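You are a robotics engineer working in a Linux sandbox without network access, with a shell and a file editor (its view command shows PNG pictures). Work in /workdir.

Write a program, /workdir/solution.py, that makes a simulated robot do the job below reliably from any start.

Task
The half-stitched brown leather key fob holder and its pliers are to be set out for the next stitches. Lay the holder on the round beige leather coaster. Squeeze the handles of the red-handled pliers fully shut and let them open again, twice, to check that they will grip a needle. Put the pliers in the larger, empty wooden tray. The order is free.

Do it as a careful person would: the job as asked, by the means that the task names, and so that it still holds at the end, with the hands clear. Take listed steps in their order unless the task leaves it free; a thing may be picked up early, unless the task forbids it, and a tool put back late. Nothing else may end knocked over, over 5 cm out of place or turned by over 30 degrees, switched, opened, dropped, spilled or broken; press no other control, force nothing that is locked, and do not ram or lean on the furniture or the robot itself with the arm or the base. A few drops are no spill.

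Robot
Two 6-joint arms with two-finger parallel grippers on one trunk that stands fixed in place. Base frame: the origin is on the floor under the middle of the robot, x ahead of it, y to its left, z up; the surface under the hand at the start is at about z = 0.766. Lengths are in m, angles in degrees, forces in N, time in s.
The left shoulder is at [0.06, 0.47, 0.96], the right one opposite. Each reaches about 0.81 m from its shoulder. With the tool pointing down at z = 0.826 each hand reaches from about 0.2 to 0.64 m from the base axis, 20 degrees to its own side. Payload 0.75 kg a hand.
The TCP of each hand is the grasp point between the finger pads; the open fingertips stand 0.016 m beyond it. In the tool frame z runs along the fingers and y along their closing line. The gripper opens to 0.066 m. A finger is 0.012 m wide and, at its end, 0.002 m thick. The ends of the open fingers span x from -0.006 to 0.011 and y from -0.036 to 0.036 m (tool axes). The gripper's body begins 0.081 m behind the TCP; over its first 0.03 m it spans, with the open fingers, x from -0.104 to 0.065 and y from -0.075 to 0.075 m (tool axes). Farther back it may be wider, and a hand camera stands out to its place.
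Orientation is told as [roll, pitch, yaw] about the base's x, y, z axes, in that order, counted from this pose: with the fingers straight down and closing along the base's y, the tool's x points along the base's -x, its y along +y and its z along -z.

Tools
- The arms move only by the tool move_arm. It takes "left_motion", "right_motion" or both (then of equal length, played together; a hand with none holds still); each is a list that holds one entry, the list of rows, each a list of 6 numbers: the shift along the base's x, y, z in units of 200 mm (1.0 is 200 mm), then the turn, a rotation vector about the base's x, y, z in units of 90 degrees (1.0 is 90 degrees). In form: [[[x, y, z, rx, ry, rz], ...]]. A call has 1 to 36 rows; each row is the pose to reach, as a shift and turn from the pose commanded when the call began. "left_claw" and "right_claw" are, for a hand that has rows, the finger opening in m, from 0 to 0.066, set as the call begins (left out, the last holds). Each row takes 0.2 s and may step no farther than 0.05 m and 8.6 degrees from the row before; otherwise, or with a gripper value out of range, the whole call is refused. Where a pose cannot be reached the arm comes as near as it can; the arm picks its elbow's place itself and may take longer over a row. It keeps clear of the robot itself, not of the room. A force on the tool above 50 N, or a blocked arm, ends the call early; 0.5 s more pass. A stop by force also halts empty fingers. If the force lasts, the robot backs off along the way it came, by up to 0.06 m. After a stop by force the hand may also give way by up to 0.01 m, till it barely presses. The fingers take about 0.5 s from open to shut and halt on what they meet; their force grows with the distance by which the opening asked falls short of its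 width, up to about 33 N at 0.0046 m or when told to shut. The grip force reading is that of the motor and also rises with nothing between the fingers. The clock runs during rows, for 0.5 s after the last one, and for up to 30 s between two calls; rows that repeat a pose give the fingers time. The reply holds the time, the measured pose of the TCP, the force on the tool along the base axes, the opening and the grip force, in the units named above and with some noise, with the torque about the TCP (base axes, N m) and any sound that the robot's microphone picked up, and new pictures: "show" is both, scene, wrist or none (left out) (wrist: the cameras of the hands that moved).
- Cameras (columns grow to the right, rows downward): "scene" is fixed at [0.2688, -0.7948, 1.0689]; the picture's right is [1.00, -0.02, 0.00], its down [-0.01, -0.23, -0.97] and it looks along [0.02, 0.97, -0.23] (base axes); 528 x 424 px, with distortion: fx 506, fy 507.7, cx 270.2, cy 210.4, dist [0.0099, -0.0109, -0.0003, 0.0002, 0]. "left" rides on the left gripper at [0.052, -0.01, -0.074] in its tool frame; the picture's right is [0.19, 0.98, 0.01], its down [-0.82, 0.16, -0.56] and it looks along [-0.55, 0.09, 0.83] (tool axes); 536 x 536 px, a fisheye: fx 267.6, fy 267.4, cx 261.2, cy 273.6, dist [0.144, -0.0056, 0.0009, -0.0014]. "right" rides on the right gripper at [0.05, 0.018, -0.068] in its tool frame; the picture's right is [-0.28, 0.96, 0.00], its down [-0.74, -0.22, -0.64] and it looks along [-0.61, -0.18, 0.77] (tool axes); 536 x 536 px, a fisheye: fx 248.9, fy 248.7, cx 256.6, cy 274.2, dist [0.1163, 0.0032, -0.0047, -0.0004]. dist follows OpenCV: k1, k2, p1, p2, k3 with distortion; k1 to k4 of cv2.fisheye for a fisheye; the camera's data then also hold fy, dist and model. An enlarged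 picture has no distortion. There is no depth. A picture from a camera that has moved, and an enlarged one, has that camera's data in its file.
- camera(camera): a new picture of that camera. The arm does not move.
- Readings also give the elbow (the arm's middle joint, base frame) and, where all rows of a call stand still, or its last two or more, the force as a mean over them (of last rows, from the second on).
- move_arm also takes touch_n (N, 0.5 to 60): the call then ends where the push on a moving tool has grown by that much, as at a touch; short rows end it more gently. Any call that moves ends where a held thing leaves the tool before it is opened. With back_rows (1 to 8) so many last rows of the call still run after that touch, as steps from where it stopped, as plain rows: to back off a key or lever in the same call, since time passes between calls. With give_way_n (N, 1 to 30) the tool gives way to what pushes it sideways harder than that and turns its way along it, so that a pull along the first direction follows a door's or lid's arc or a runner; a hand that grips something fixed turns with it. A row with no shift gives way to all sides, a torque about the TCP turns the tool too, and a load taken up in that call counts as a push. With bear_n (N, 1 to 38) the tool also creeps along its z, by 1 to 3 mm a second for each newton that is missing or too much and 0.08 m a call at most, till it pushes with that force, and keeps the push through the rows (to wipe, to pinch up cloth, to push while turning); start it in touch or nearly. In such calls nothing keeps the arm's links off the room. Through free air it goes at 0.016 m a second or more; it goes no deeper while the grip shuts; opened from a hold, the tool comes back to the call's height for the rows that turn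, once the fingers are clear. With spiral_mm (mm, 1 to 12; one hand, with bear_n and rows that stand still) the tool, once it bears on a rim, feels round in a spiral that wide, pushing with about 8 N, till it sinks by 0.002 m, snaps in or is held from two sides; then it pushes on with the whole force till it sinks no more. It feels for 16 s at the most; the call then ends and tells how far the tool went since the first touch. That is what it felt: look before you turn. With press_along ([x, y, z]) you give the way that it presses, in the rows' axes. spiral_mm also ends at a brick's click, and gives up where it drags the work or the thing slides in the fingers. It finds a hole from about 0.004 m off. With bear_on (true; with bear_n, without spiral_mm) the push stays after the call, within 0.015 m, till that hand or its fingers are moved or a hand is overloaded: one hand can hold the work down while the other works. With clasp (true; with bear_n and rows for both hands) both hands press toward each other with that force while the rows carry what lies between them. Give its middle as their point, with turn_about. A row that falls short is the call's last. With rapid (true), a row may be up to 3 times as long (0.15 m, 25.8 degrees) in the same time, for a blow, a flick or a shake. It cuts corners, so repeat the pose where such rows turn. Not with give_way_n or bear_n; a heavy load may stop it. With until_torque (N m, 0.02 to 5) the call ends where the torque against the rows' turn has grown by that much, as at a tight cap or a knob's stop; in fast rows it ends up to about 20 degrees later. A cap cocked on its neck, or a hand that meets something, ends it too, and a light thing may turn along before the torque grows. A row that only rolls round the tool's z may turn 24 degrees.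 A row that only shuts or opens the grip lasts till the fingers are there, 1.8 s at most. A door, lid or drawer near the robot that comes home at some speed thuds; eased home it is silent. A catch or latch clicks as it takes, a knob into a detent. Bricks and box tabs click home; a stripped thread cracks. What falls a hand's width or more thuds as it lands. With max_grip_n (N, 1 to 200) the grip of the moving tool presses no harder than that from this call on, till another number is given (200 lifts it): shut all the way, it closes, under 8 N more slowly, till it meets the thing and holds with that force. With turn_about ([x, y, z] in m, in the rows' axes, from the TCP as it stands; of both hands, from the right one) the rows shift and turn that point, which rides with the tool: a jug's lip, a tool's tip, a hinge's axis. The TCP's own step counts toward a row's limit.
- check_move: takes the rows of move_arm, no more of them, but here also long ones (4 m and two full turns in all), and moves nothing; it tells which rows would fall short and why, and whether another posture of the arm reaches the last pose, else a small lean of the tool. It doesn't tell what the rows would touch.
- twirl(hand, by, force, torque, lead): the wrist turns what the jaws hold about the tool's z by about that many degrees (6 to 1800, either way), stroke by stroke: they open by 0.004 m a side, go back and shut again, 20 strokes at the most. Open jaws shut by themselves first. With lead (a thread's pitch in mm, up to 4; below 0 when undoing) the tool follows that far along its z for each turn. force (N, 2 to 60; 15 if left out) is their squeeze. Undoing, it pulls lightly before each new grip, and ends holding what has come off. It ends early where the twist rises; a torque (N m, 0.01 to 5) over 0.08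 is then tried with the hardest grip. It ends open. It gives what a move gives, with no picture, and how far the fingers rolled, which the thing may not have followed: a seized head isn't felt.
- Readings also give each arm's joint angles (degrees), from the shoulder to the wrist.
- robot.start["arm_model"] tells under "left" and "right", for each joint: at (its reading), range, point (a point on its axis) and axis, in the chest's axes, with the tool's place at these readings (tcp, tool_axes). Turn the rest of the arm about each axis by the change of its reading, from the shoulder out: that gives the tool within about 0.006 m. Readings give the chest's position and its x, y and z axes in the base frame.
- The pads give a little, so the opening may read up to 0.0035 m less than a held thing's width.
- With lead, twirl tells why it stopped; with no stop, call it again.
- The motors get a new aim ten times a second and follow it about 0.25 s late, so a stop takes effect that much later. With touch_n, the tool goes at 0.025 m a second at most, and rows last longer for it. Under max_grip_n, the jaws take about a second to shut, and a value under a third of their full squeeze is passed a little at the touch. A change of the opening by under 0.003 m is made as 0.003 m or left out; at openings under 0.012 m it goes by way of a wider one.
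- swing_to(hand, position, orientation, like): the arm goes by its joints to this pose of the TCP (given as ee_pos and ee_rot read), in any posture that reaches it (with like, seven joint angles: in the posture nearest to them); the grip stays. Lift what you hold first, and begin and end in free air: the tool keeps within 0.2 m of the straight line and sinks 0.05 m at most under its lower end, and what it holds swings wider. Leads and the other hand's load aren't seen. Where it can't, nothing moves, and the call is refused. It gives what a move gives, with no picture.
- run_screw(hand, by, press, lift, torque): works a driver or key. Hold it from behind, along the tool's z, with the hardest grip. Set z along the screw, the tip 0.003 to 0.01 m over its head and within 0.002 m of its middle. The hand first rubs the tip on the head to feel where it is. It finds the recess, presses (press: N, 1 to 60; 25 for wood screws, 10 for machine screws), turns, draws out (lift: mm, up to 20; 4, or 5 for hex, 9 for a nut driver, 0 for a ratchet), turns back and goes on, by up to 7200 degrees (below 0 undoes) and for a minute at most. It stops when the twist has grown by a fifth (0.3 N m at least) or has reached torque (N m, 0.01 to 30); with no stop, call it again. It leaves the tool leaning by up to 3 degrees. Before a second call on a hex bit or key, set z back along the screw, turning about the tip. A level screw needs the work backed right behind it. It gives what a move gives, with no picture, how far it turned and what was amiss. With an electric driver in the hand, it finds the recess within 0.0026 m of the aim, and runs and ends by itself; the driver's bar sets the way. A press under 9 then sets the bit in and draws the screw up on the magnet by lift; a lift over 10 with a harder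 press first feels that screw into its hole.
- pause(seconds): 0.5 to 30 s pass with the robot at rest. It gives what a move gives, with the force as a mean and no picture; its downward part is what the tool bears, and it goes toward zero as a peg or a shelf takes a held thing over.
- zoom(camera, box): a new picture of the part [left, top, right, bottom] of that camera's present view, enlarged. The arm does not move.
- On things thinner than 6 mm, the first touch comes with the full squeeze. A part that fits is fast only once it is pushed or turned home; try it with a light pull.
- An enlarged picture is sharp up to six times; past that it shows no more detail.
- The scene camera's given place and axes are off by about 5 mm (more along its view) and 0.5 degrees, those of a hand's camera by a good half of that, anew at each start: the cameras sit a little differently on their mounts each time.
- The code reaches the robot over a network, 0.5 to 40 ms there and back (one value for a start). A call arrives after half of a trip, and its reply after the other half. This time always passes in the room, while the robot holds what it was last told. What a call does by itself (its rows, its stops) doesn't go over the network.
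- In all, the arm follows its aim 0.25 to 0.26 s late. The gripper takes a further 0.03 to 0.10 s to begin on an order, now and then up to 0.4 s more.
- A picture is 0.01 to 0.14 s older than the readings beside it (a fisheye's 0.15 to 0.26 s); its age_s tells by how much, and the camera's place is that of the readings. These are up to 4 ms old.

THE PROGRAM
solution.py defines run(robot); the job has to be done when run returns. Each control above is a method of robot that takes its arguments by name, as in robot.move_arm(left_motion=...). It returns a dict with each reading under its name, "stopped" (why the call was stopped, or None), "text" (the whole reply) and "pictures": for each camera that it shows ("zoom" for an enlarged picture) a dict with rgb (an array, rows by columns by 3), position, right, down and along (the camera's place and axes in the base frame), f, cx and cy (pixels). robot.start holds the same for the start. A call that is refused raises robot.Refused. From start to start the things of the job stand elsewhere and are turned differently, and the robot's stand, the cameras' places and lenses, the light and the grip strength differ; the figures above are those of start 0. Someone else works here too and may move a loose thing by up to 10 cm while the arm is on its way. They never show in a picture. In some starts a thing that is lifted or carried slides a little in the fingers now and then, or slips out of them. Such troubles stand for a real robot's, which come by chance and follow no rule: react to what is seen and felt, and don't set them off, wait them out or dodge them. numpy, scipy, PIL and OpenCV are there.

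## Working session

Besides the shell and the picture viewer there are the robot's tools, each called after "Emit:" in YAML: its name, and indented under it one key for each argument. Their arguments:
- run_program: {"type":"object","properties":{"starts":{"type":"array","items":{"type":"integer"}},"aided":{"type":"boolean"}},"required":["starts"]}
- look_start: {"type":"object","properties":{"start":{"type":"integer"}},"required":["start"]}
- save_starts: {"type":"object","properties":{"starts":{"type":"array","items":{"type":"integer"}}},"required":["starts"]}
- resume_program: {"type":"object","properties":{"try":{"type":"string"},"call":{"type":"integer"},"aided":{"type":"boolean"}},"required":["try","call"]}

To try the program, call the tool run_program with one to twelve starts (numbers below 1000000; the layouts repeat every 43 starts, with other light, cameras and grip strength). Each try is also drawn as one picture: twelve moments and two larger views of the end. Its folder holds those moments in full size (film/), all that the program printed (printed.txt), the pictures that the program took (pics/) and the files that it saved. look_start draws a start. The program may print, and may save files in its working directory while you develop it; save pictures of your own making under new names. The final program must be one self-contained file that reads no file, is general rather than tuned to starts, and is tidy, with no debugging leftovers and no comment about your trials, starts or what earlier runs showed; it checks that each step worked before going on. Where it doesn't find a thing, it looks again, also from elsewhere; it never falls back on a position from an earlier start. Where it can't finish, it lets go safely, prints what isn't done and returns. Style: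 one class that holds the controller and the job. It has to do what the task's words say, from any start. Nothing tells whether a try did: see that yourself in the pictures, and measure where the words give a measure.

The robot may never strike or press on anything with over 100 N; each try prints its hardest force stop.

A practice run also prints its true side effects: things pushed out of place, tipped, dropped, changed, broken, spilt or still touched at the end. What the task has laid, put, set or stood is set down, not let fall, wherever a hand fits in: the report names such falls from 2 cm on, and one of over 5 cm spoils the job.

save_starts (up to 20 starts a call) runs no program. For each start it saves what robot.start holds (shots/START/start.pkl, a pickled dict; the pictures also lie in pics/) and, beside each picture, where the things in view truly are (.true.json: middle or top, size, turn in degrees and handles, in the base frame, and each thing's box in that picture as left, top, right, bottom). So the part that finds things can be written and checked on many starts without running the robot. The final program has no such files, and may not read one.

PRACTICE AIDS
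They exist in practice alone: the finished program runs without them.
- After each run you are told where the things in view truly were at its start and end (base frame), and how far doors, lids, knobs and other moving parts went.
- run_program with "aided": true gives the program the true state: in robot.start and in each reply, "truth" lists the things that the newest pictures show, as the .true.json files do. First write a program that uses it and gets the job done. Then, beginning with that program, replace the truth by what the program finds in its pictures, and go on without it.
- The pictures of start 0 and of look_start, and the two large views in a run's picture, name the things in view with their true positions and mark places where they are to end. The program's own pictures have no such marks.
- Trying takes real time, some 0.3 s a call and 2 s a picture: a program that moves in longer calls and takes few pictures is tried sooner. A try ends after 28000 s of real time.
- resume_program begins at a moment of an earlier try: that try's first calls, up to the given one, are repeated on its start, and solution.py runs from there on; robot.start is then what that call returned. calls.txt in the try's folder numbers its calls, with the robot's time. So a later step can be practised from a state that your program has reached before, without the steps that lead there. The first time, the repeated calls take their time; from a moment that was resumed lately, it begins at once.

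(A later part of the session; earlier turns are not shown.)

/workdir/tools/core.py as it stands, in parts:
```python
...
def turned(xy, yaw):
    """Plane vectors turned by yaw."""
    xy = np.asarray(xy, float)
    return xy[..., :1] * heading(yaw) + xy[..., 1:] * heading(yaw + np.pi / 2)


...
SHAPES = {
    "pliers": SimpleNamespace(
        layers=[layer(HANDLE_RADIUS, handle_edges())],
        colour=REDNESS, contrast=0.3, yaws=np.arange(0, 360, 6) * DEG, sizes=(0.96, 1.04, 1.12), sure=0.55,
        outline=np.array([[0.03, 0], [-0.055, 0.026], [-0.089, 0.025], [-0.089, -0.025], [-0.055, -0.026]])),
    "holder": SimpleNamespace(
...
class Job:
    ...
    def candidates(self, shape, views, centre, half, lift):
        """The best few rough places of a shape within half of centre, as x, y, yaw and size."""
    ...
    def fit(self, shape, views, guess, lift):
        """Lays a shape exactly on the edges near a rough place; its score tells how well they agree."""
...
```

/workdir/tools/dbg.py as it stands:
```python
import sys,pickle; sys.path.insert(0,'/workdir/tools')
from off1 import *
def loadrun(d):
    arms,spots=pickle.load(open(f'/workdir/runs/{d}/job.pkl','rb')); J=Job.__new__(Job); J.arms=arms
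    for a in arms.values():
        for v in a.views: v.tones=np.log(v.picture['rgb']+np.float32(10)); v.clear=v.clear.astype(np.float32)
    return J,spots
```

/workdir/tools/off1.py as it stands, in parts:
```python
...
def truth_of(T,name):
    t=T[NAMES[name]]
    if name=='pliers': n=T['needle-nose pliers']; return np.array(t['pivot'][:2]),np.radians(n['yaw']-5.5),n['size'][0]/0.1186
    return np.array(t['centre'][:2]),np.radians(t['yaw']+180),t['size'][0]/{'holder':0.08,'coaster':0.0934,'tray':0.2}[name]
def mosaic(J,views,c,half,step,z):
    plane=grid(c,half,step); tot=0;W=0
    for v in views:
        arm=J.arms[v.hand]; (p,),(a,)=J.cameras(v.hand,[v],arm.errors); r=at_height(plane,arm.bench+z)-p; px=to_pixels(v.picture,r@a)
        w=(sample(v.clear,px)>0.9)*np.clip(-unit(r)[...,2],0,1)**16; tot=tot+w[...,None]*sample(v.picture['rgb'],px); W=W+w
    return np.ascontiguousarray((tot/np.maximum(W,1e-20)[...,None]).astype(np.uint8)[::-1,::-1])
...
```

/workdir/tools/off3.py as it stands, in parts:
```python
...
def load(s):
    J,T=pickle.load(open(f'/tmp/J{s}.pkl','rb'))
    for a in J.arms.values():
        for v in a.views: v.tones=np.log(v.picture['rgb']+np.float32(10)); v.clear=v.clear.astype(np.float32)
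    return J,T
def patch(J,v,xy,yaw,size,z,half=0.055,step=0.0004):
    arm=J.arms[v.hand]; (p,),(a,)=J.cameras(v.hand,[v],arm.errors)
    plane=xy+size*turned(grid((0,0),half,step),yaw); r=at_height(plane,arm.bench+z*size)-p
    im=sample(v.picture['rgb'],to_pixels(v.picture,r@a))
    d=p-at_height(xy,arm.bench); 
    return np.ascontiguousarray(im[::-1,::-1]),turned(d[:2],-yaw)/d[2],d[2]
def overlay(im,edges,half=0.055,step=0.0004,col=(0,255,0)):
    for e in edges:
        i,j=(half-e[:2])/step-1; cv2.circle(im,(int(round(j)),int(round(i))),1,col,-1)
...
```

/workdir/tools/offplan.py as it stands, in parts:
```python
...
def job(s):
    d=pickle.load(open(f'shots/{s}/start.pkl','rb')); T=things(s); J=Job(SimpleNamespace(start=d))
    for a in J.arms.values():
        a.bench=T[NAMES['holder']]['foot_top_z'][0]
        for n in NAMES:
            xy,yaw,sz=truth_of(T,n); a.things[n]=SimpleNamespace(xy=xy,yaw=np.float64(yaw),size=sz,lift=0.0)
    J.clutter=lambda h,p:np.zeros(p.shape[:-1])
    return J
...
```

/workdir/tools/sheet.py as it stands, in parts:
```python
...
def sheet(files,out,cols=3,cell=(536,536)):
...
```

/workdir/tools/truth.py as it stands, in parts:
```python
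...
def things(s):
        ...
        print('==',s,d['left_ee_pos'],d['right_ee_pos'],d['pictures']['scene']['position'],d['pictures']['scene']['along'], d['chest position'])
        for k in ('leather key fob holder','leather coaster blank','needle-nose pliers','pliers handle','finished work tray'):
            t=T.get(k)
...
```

```bash
cd /workdir && grep -v "  cal" runs/005_start11/log.txt | cut -c1-130 | sed -n 30,85p
```

```text
[36 t92]   move left [480. 110. 200.] err [ 1.8  2.5 -6.4] [0.3 0.2 0.4] F [-22.6, 19.6, -7.7] open 65.9 str 577.2
[38 t96]   move left [360. -30. 200.] err [ 0.7 -1.5 -2.9] [ 0.4  0.1 -0.5] F [-17.0, 29.0, -8.7] open 65.9 str 590.0
[40 t99]   move left [260.  10. 200.] err [ 1.  -0.3  3.5] [ 1.  -1.6 -0.5] F [14.4, -29.3, 4.1] open 65.9 str 577.1
[42 t102]   move left [290. 190. 200.] err [-0.7 -0.3  5.5] [-0.3 -0.2  0.4] F [12.8, -13.8, 2.7] open 65.9 str 447.3
[44 t108]   move left [270. 420. 200.] err [-1.3 -0.5  5.1] [-0.7 -0.1 -0.1] F [11.5, -3.7, 4.1] open 65.9 str 305.8
[45 t110]   move right [ 260.  -350.   200.4] err [-0.7 -1.5 -0.2] [-0.   0.2  0.1] F [-9.3, -6.0, -5.3] open 65.9 str 329.6
[47 t113]   move right [ 420.  -310.   200.4] err [-1.6  2.1 -5.4] [-0.1  0.5 -0.1] F [-14.9, -6.7, -4.1] open 65.9 str 464.7
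[49 t116]   move right [ 480.  -110.   200.4] err [ 1.  -2.9 -8.9] [-0.5  0.2 -0.4] F [-20.4, -18.0, -6.8] open 65.9 str 575.5
[51 t120]   move right [360.   30.  200.4] err [ 0.1  0.2 -2.5] [-0.5  0.3  0.1] F [-13.9, -23.8, -6.8] open 65.9 str 588.9
[53 t123]   move right [260.  -10.  200.4] err [1.5 0.8 2.7] [-0.9 -1.   0.8] F [13.1, 24.0, 2.7] open 65.9 str 577.7
[55 t126]   move right [ 290.  -190.   200.4] err [-2.  -0.5  3.9] [ 0.4 -0.6 -0.3] F [11.6, 12.4, 2.3] open 65.9 str 443.4
[57 t131]   move right [ 270.  -420.   197.2] err [-0.9  1.9  3.2] [ 0.7 -0.  -0.1] F [10.0, 2.3, 2.3] open 65.9 str 303.7
[57 t131] MISS tray left 6 xy [490.1 518.3] yaw 81.7 size 1.043 lift 0.0 score 0.32 seen 0.99 [0.31, 0.31, 0.3]
[57 t131] MISS tray right 6 xy [ 254.9 -310.7] yaw 96.0 size 0.899 lift 0.0 score 0.57 seen 1.00 [0.56, 0.39, 0.37]
[58 t145]   move left [320. 440. 200.] err [-0.3  1.  -0.3] [ 0.5  0.2 -0. ] F [-11.5, 3.3, -2.5] open 65.9 str 312.5
[60 t148]   move left [480. 400. 200.] err [-0.5  0.  -4.2] [ 0.3  0.2 -0.2] F [-15.5, 4.0, -4.4] open 65.9 str 447.7
[62 t152]   move left [540. 200. 200.] err [-0.6  0.1 -5.3] [-0.2  0.6  0.3] F [-19.0, 13.7, -4.5] open 65.9 str 532.0
[64 t155]   move left [420.  60. 200.] err [ 0.2 -2.7 -1.7] [ 0.2 -0.3 -0.2] F [-11.5, 18.5, -3.9] open 65.9 str 518.2
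[66 t158]   move left [320. 100. 200.] err [3.3 0.2 2.9] [ 1.  -0.7 -0.1] F [11.4, -17.5, 0.3] open 65.9 str 500.2
[68 t162]   move left [350. 280. 200.] err [0.3 0.6 2.9] [-0.2 -0.3  0.4] F [13.3, -9.9, 1.9] open 65.9 str 402.8
[70 t167]   move left [270. 420. 200.] err [-1.8  0.7  1.9] [-0.5  0.6  0.1] F [12.3, -5.0, 1.2] open 65.9 str 305.1
[71 t169]   move right [ 320.  -440.   197.8] err [-1.2 -1.  -0.5] [-0.2  0.2  0.2] F [-10.5, -3.2, -3.3] open 65.9 str 310.5
[73 t172]   move right [ 480.  -400.   197.8] err [-0.  -0.5 -6.7] [-0.3  0.6 -0.1] F [-14.7, -5.0, -4.1] open 65.9 str 447.4
[75 t175]   move right [ 540.  -200.   197.8] err [-0.2 -1.5 -7.4] [-0.4  0.5 -0.6] F [-16.8, -11.1, -4.6] open 65.9 str 531.3
[77 t178]   move right [420.  -60.  197.8] err [ 1.3  0.3 -0.5] [ 0.1 -0.4  0.4] F [-8.7, -15.2, -2.9] open 65.9 str 515.6
[79 t182]   move right [ 320.  -100.   197.8] err [0.9 0.7 1.1] [-0.8 -0.8  0.2] F [9.9, 16.7, -0.2] open 65.9 str 497.6
[81 t185]   move right [ 350.  -280.   197.8] err [-1.9  0.5  2.2] [ 0.2 -0.3 -0.6] F [11.3, 9.0, 2.3] open 65.9 str 400.7
[83 t190]   move right [ 270.  -420.   198.1] err [-1.1 -0.9  5.4] [ 1.1  0.7 -0.3] F [10.5, 2.5, 0.0] open 65.9 str 306.7
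[83 t190] MISS tray left 6 xy [759.5 484.3] yaw 81.4 size 1.075 lift 0.0 score 0.37 seen 1.00 [0.32, 0.32, 0.29]
[83 t190] see tray right 6 xy [ 253.9 -296.7] yaw 95.6 size 0.901 lift 0.0 score 0.80 seen 1.00 [0.6, 0.55, 0.48]
[83 t190] plan holder dome right [ 0. 10.  0.] 0.06  xy [ 520.9 -107. ] yaw 27.4 size 0.954 lift 0.0
[84 t205]   move right [ 524.3 -105.3  203.5] err [  0.9  -0.7 -15.3] [-0.7  1.1 -0.3] F [-24.1, -19.8, -8.3] open 65.9 str 596.2
[85 t207]   move right [ 524.3 -105.3  119.5] err [ 0.2 -0.6 -2.4] [ 0. -0.  0.] F [18.0, 12.5, 0.4] open 65.9 str 570.4
[86 t208] see holder right 1 xy [ 520.9 -106.3] yaw 27.9 size 0.966 lift 0.0 score 0.81 seen 1.00 [0.35, 0.0, 0.0]
[86 t208] plan holder dome right [ 0. 10.  0.] 0.06  xy [ 520.9 -106.3] yaw 27.9 size 0.966 lift 0.0
[87 t210]   move right [ 524.3 -104.5   59.6] err [-1.5 -1.4 -1.2] [-0.  -0.1 -0.1] F [4.6, 2.7, 5.5] open 65.9 str 558.7
[88 t211] see holder right 1 xy [ 521.3 -106.2] yaw 27.4 size 0.973 lift 0.0 score 0.85 seen 1.00 [0.43, 0.41, 0.0]
[89 t214]   move right [ 524.8 -104.4   29.6] err [-1.9 -0.7 -0.3] [-0.2  0.2  0.2] F [-15.5, -12.4, 3.8] open 65.9 str 557.7
[90 t215]   move right [ 524.8 -104.4   29.6] err [ 0.2  0.8 -1.1] [ 0.2 -0.3 -0.1] F [-18.1, -14.7, 2.5] open 65.9 str 557.9
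[91 t215] see holder right 1 xy [ 521.7 -106.3] yaw 27.6 size 0.982 lift 0.0 score 0.84 seen 1.00 [0.39, 0.23, 0.0]
[92 t217]   move right [ 525.1 -104.4   29.6] err [ 0.4 -0.8 -2. ] [ 0.   0.1 -0.3] F [-19.9, -14.6, 1.7] open 65.9 str 558.8
[93 t219]   move right [ 525.1 -104.4   16.6] err [-2.  -1.7 -5.2] [-0.5  0.6 -0.1] F [-12.7, -10.9, 3.9] open 65.9 str 558.1
[94 t220] lowered, left over -5.2
[95 t223] grip right 0.0 -> 40.5 4.8 tip [ 523.4 -106.    11.4]
[97 t224] grip right 0.0 -> 39.8 28.2 tip [ 523.2 -105.9   11.4]
[99 t226] grip right 66.0 -> 65.8 0.0 tip [ 523.3 -106.1   11.4]
[100 t228]   move right [ 523.3 -106.1   35. ] err [ 0.5 -1.3 -2.1] [-0.6  0.   0. ] F [-2.3, -2.2, -8.6] open 65.8 str 560.6
[101 t228] see holder right 1 xy [ 521.7 -106.8] yaw 28.0 size 0.976 lift 0.0 score 0.84 seen 1.00 [0.41, 0.24, 0.0]
[102 t231]   move right [ 525.1 -105.    26.6] err [-1.6 -1.4 -3.3] [-0.   0.1 -0.3] F [14.3, 11.9, -0.4] open 65.8 str 556.1
[103 t232]   move right [ 525.1 -105.    26.6] err [-0.9 -1.5 -0.4] [-0.1  0.1 -0.2] F [-18.6, -14.1, 2.1] open 65.8 str 557.2
[104 t233]   move right [ 525.1 -105.    26.6] err [0.2 0.3 0.6] [-0.1 -0.1 -0. ] F [-18.7, -16.1, 1.4] open 65.8 str 558.6
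[105 t234]   move right [ 525.1 -105.    13.6] err [-0.6 -0.  -2.7] [ 0.1  0.  -0. ] F [5.0, 5.3, 4.6] open 65.8 str 556.6
[106 t235] lowered, left over -2.7
[107 t239] grip right 0.0 -> 40.6 5.6 tip [ 523.7 -104.8   10.9]
[109 t240] grip right 0.0 -> 40.0 29.9 tip [ 523.6 -104.6   10.9]
[111 t242] grip right 66.0 -> 65.9 0.1 tip [ 523.4 -104.3   10.9]
```

```bash
cd /workdir && cat >> tools/dbg.py <<'EOF'
def show(J,sp,half=None,px=400,thing=None):
    a=J.arms[sp['hand']]; a.errors=sp['errors']; a.bench=sp['bench']; t=thing or sp['thing']; sh=SHAPES[sp['name']]; V=[a.views[k] for k in sp['views']]
    half=half or {'tray':0.15,'pliers':0.11}.get(sp['name'],0.08); step=2*half/px; part=sh.layers[0]
    im=mosaic(J,V,t.xy,half,step,t.lift+part.z*t.size); im=(255*(im/255.)**0.7).astype(np.uint8)
    overlay(im,t.size*turned(part.edges[:,:2],t.yaw),half,step,(0,255,0) if sp['ok'] else (0,128,255))
    return im,f"{sp['n']} {sp['name']} {sp['hand']} n{len(V)} {t.score:.2f} s{t.size:.2f}"
if __name__=='__main__':
    name=sys.argv[1]; ims=[]
    for d in sys.argv[2:]:
        d,*n=d.split(':'); J,S=loadrun(d)
        for sp in S:
            if name in(sp['name'],'all') and (not n or str(sp['n']) in n[0].split(',')):
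                im,l=show(J,sp); ims.append((im,d+' '+l))
    sheet(ims,'/workdir/view/a.png',4,(400,400))
EOF
python3 tools/dbg.py tray 005_start11 004_start3 004_start0
```

```text
Traceback (most recent call last):
  File "/workdir/tools/dbg.py", line 20, in <module>
    im,l=show(J,sp); ims.append((im,d+' '+l))
         ~~~~^^^^^^
  File "/workdir/tools/dbg.py", line 12, in show
    overlay(im,t.size*turned(part.edges[:,:2],t.yaw),half,step,(0,255,0) if sp['ok'] else (0,128,255))
    ^^^^^^^
NameError: name 'overlay' is not defined
```

View /workdir/view/a.png

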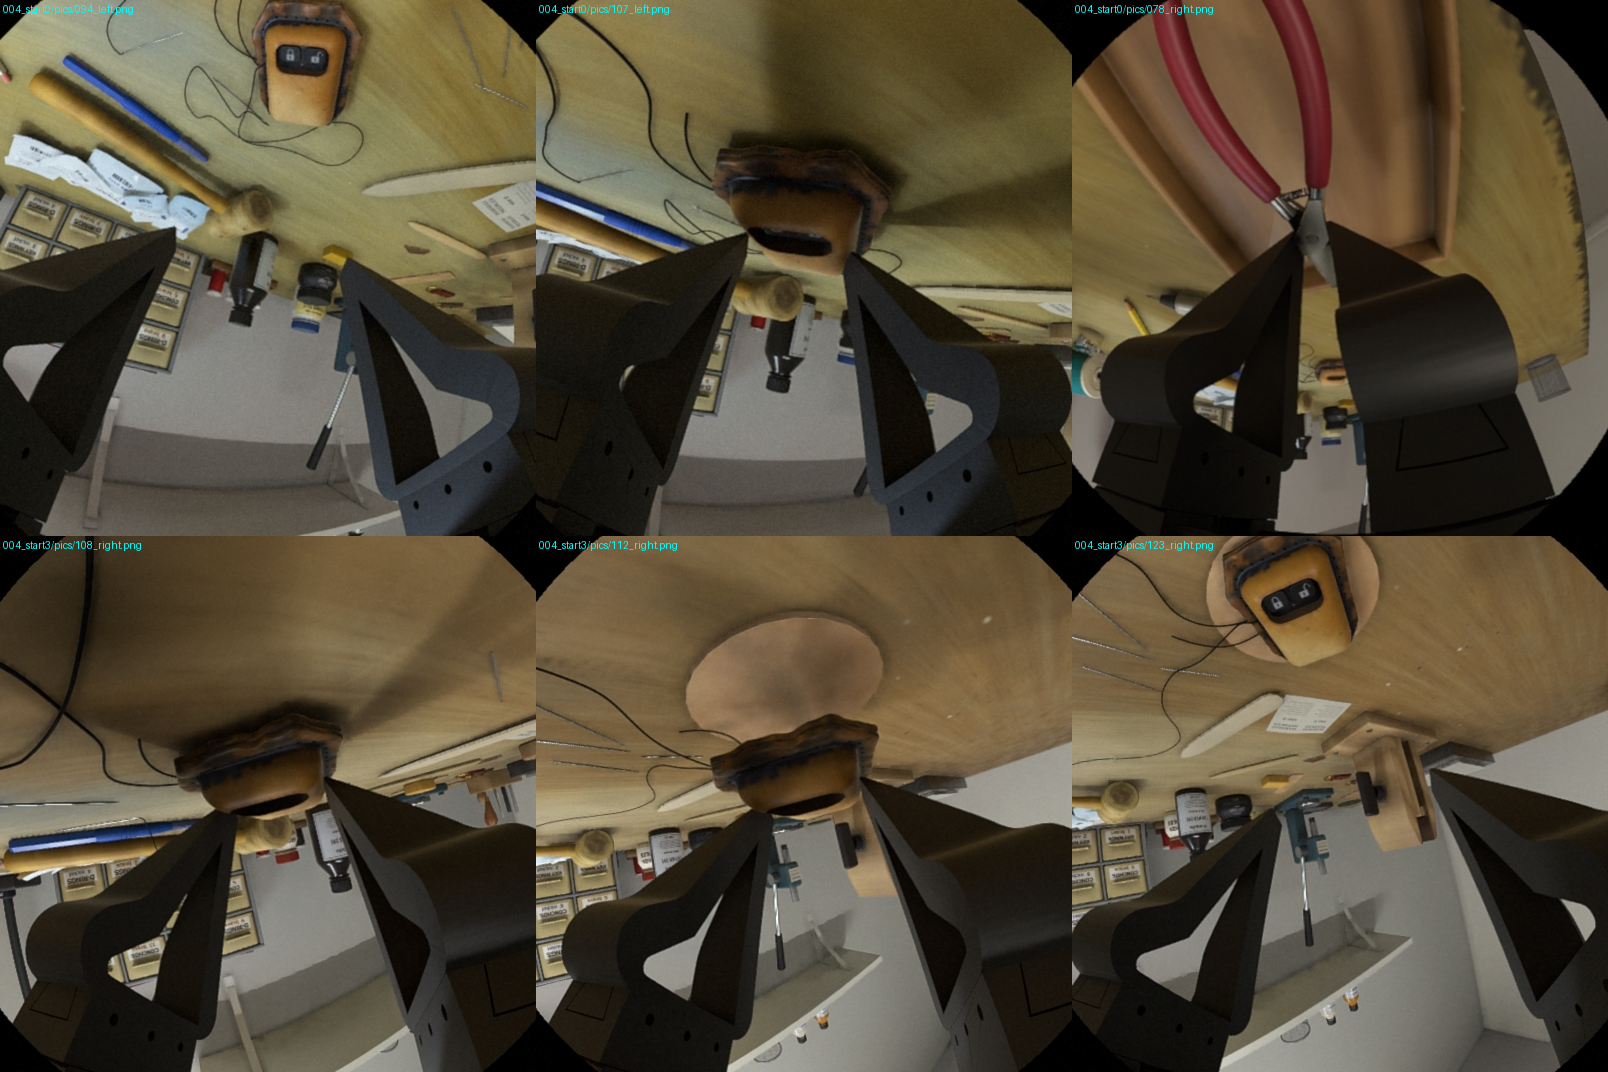

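```bash
cd /workdir && sed -i 's/^from off1 import \*/from off3 import */' tools/dbg.py && rm view/a.png && python3 tools/dbg.py tray 005_start11:31,57,83 004_start3:67 004_start0:60,61,62,63,64 && grep "tray right" runs/005_start11/log.txt runs/004_start0/log.txt; grep cal runs/005_start11/log.txt | head -6
```

```text
runs/005_start11/log.txt:[31 t56] see tray right 6 xy [ 253.6 -301. ] yaw 95.5 size 0.881 lift 0.0 score 0.61 seen 1.00 [0.56, 0.5, 0.47]
runs/005_start11/log.txt:[57 t131] MISS tray right 6 xy [ 254.9 -310.7] yaw 96.0 size 0.899 lift 0.0 score 0.57 seen 1.00 [0.56, 0.39, 0.37]
runs/005_start11/log.txt:[83 t190] see tray right 6 xy [ 253.9 -296.7] yaw 95.6 size 0.901 lift 0.0 score 0.80 seen 1.00 [0.6, 0.55, 0.48]
runs/004_start0/log.txt:[29 t54] see tray right 6 xy [ 351.2 -146.5] yaw 56.4 size 0.991 lift 0.0 score 0.93 seen 1.00 [0.6, 0.55, 0.46]
runs/004_start0/log.txt:[62 t137] MISS tray right 1 xy [ 358.5 -134.1] yaw 56.5 size 0.971 lift 0.0 score 0.38 seen 0.32 [0.38, 0.36, 0.35]
[15 t26]   cal left 672 [ 0.   0.1 -0.7  0.2  7.1 -0.3  0.1  0.1] 755.4 mount [ 44.   -8.8 -61.5]
[30 t52]   cal right 620 [-0.1 -0.2  4.1  0.1 -0.8  0.1 -0.  -0.1] 753.9 mount [ 53.3  12.2 -76.2]
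[43 t103]   cal left 2807 [ 0.2 -0.  -0.6  0.2  7.2 -0.3  0.2  0.1] 754.4 mount [ 44.   -8.8 -61.5]
[56 t127]   cal right 2575 [-0.3 -0.5  4.2  0.6 -0.9 -0.1  0.  -0.1] 757.1 mount [ 53.3  12.2 -76.2]
[69 t162]   cal left 4751 [ 0.2 -0.1 -0.6  0.3  7.1 -0.2  0.1  0.1] 755.0 mount [ 44.   -8.8 -61.5]
[82 t186]   cal right 4899 [-0.2 -0.5  4.2  0.5 -0.8 -0.1  0.1 -0.2] 756.9 mount [ 53.3  12.2 -76.2]
```

View /workdir/view/a.png

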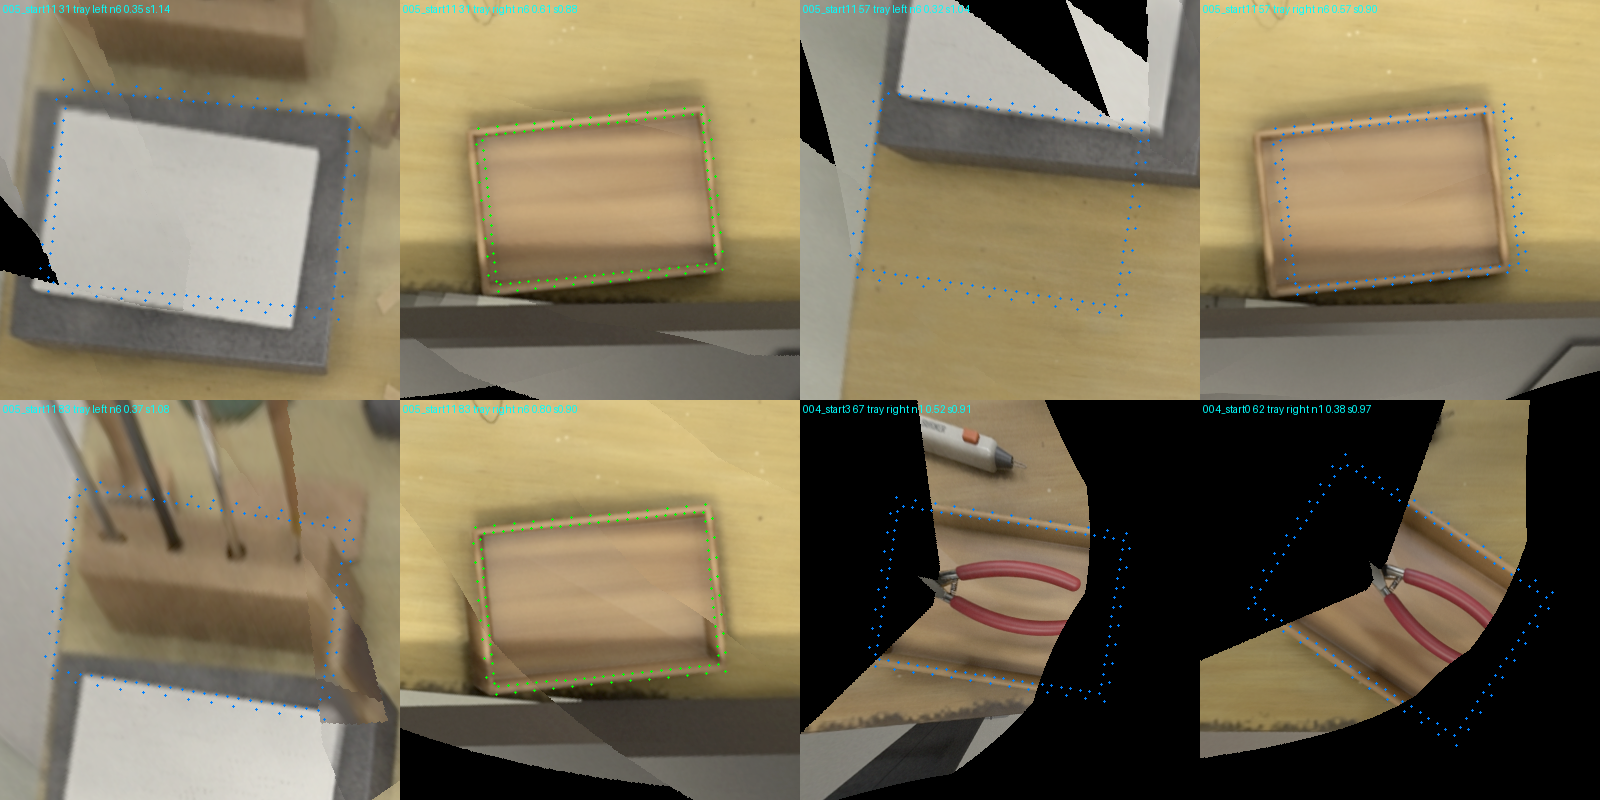

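```bash
cd /workdir && cat > /tmp/v.py <<'EOF'
import sys; sys.path.insert(0,'/workdir/tools')
from dbg import *
from truth import things
print([ (things(s)['finished work tray']['size'],things(s)['finished work tray']['tilt']) for s in range(20)])
D=[]
for d in ('005_start11','004_start3','004_start0'):
    J,S=loadrun(d); D.append((J,things(int(d.split('start')[1])),d))
for s in (7,10,14): D.append((*load(s),str(s)))
ims=[]
for J,T,l in D:
    xy,yaw,sz=truth_of(T,'tray'); a=J.arms['right']; sh=SHAPES['tray']; R=[]
    for k,v in enumerate(a.views[:12]):
        f=J.fit(sh,[v],J.candidates(sh,[v],xy,0.02,0)[0],0); R.append((f.score*f.seen,k,f))
    R.sort(key=lambda r:-r[0])
    print(l,round(sz,3),[(round(f.score,2),round(f.seen,2),round(f.size/sz,3)) for _,k,f in R[:4]])
    _,k,f=R[0]; im,sl,z=patch(J,a.views[k],f.xy,f.yaw+np.pi/2,sz,0.025,0.11,0.0004); im=(255*(im/im.max())**1.0).astype(np.uint8)
    overlay(im,turned(sh.layers[0].edges[::3,:2],np.pi/2),0.11,0.0004); ims.append((im[70:-70],f'{l} {sl}'))
sheet(ims,'view/a.png',3,(550,410))
EOF
OMP_NUM_THREADS=1 python3 /tmp/v.py | sed 's/np.float64//g'
```

```text
[([0.198, 0.138, 0.025], 0), ([0.223, 0.156, 0.028], 0), ([0.19, 0.133, 0.024], 0), ([0.185, 0.129, 0.023], 0), ([0.197, 0.138, 0.025], 0), ([0.212, 0.148, 0.027], 0), ([0.212, 0.148, 0.026], 0), ([0.188, 0.132, 0.024], 0), ([0.196, 0.137, 0.025], 0), ([0.193, 0.135, 0.024], 0), ([0.199, 0.139, 0.025], 0), ([0.181, 0.127, 0.023], 0), ([0.221, 0.155, 0.028], 0), ([0.183, 0.128, 0.023], 0), ([0.198, 0.139, 0.025], 0), ([0.204, 0.142, 0.025], 0), ([0.187, 0.131, 0.023], 0), ([0.183, 0.128, 0.023], 0), ([0.189, 0.132, 0.024], 0), ([0.199, 0.139, 0.025], 0)]
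005_start11 0.905 [((0.71), (1.0), (0.992)), ((0.74), (0.95), (0.996)), ((0.73), (0.96), (0.99)), ((0.68), (1.0), (0.99))]
004_start3 0.925 [((0.89), (0.94), (0.993)), ((0.75), (0.75), (0.995)), ((0.77), (0.6), (0.993)), ((0.62), (0.56), (1.004))]
004_start0 0.99 [((0.84), (0.88), (0.99)), ((0.89), (0.82), (0.989)), ((0.66), (0.6), (0.99)), ((0.54), (0.42), (0.987))]
7 0.94 [((0.91), (1.0), (0.995)), ((0.87), (1.0), (0.999)), ((0.87), (0.93), (0.999)), ((0.81), (1.0), (1.0))]
10 0.995 [((0.86), (1.0), (0.997)), ((0.8), (0.8), (0.999)), ((0.75), (0.81), (1.0)), ((0.58), (0.79), (0.991))]
14 0.99 [((0.9), (0.84), (0.998)), ((0.89), (0.83), (0.999)), ((0.88), (0.8), (1.003)), ((0.8), (0.6), (1.004))]
```

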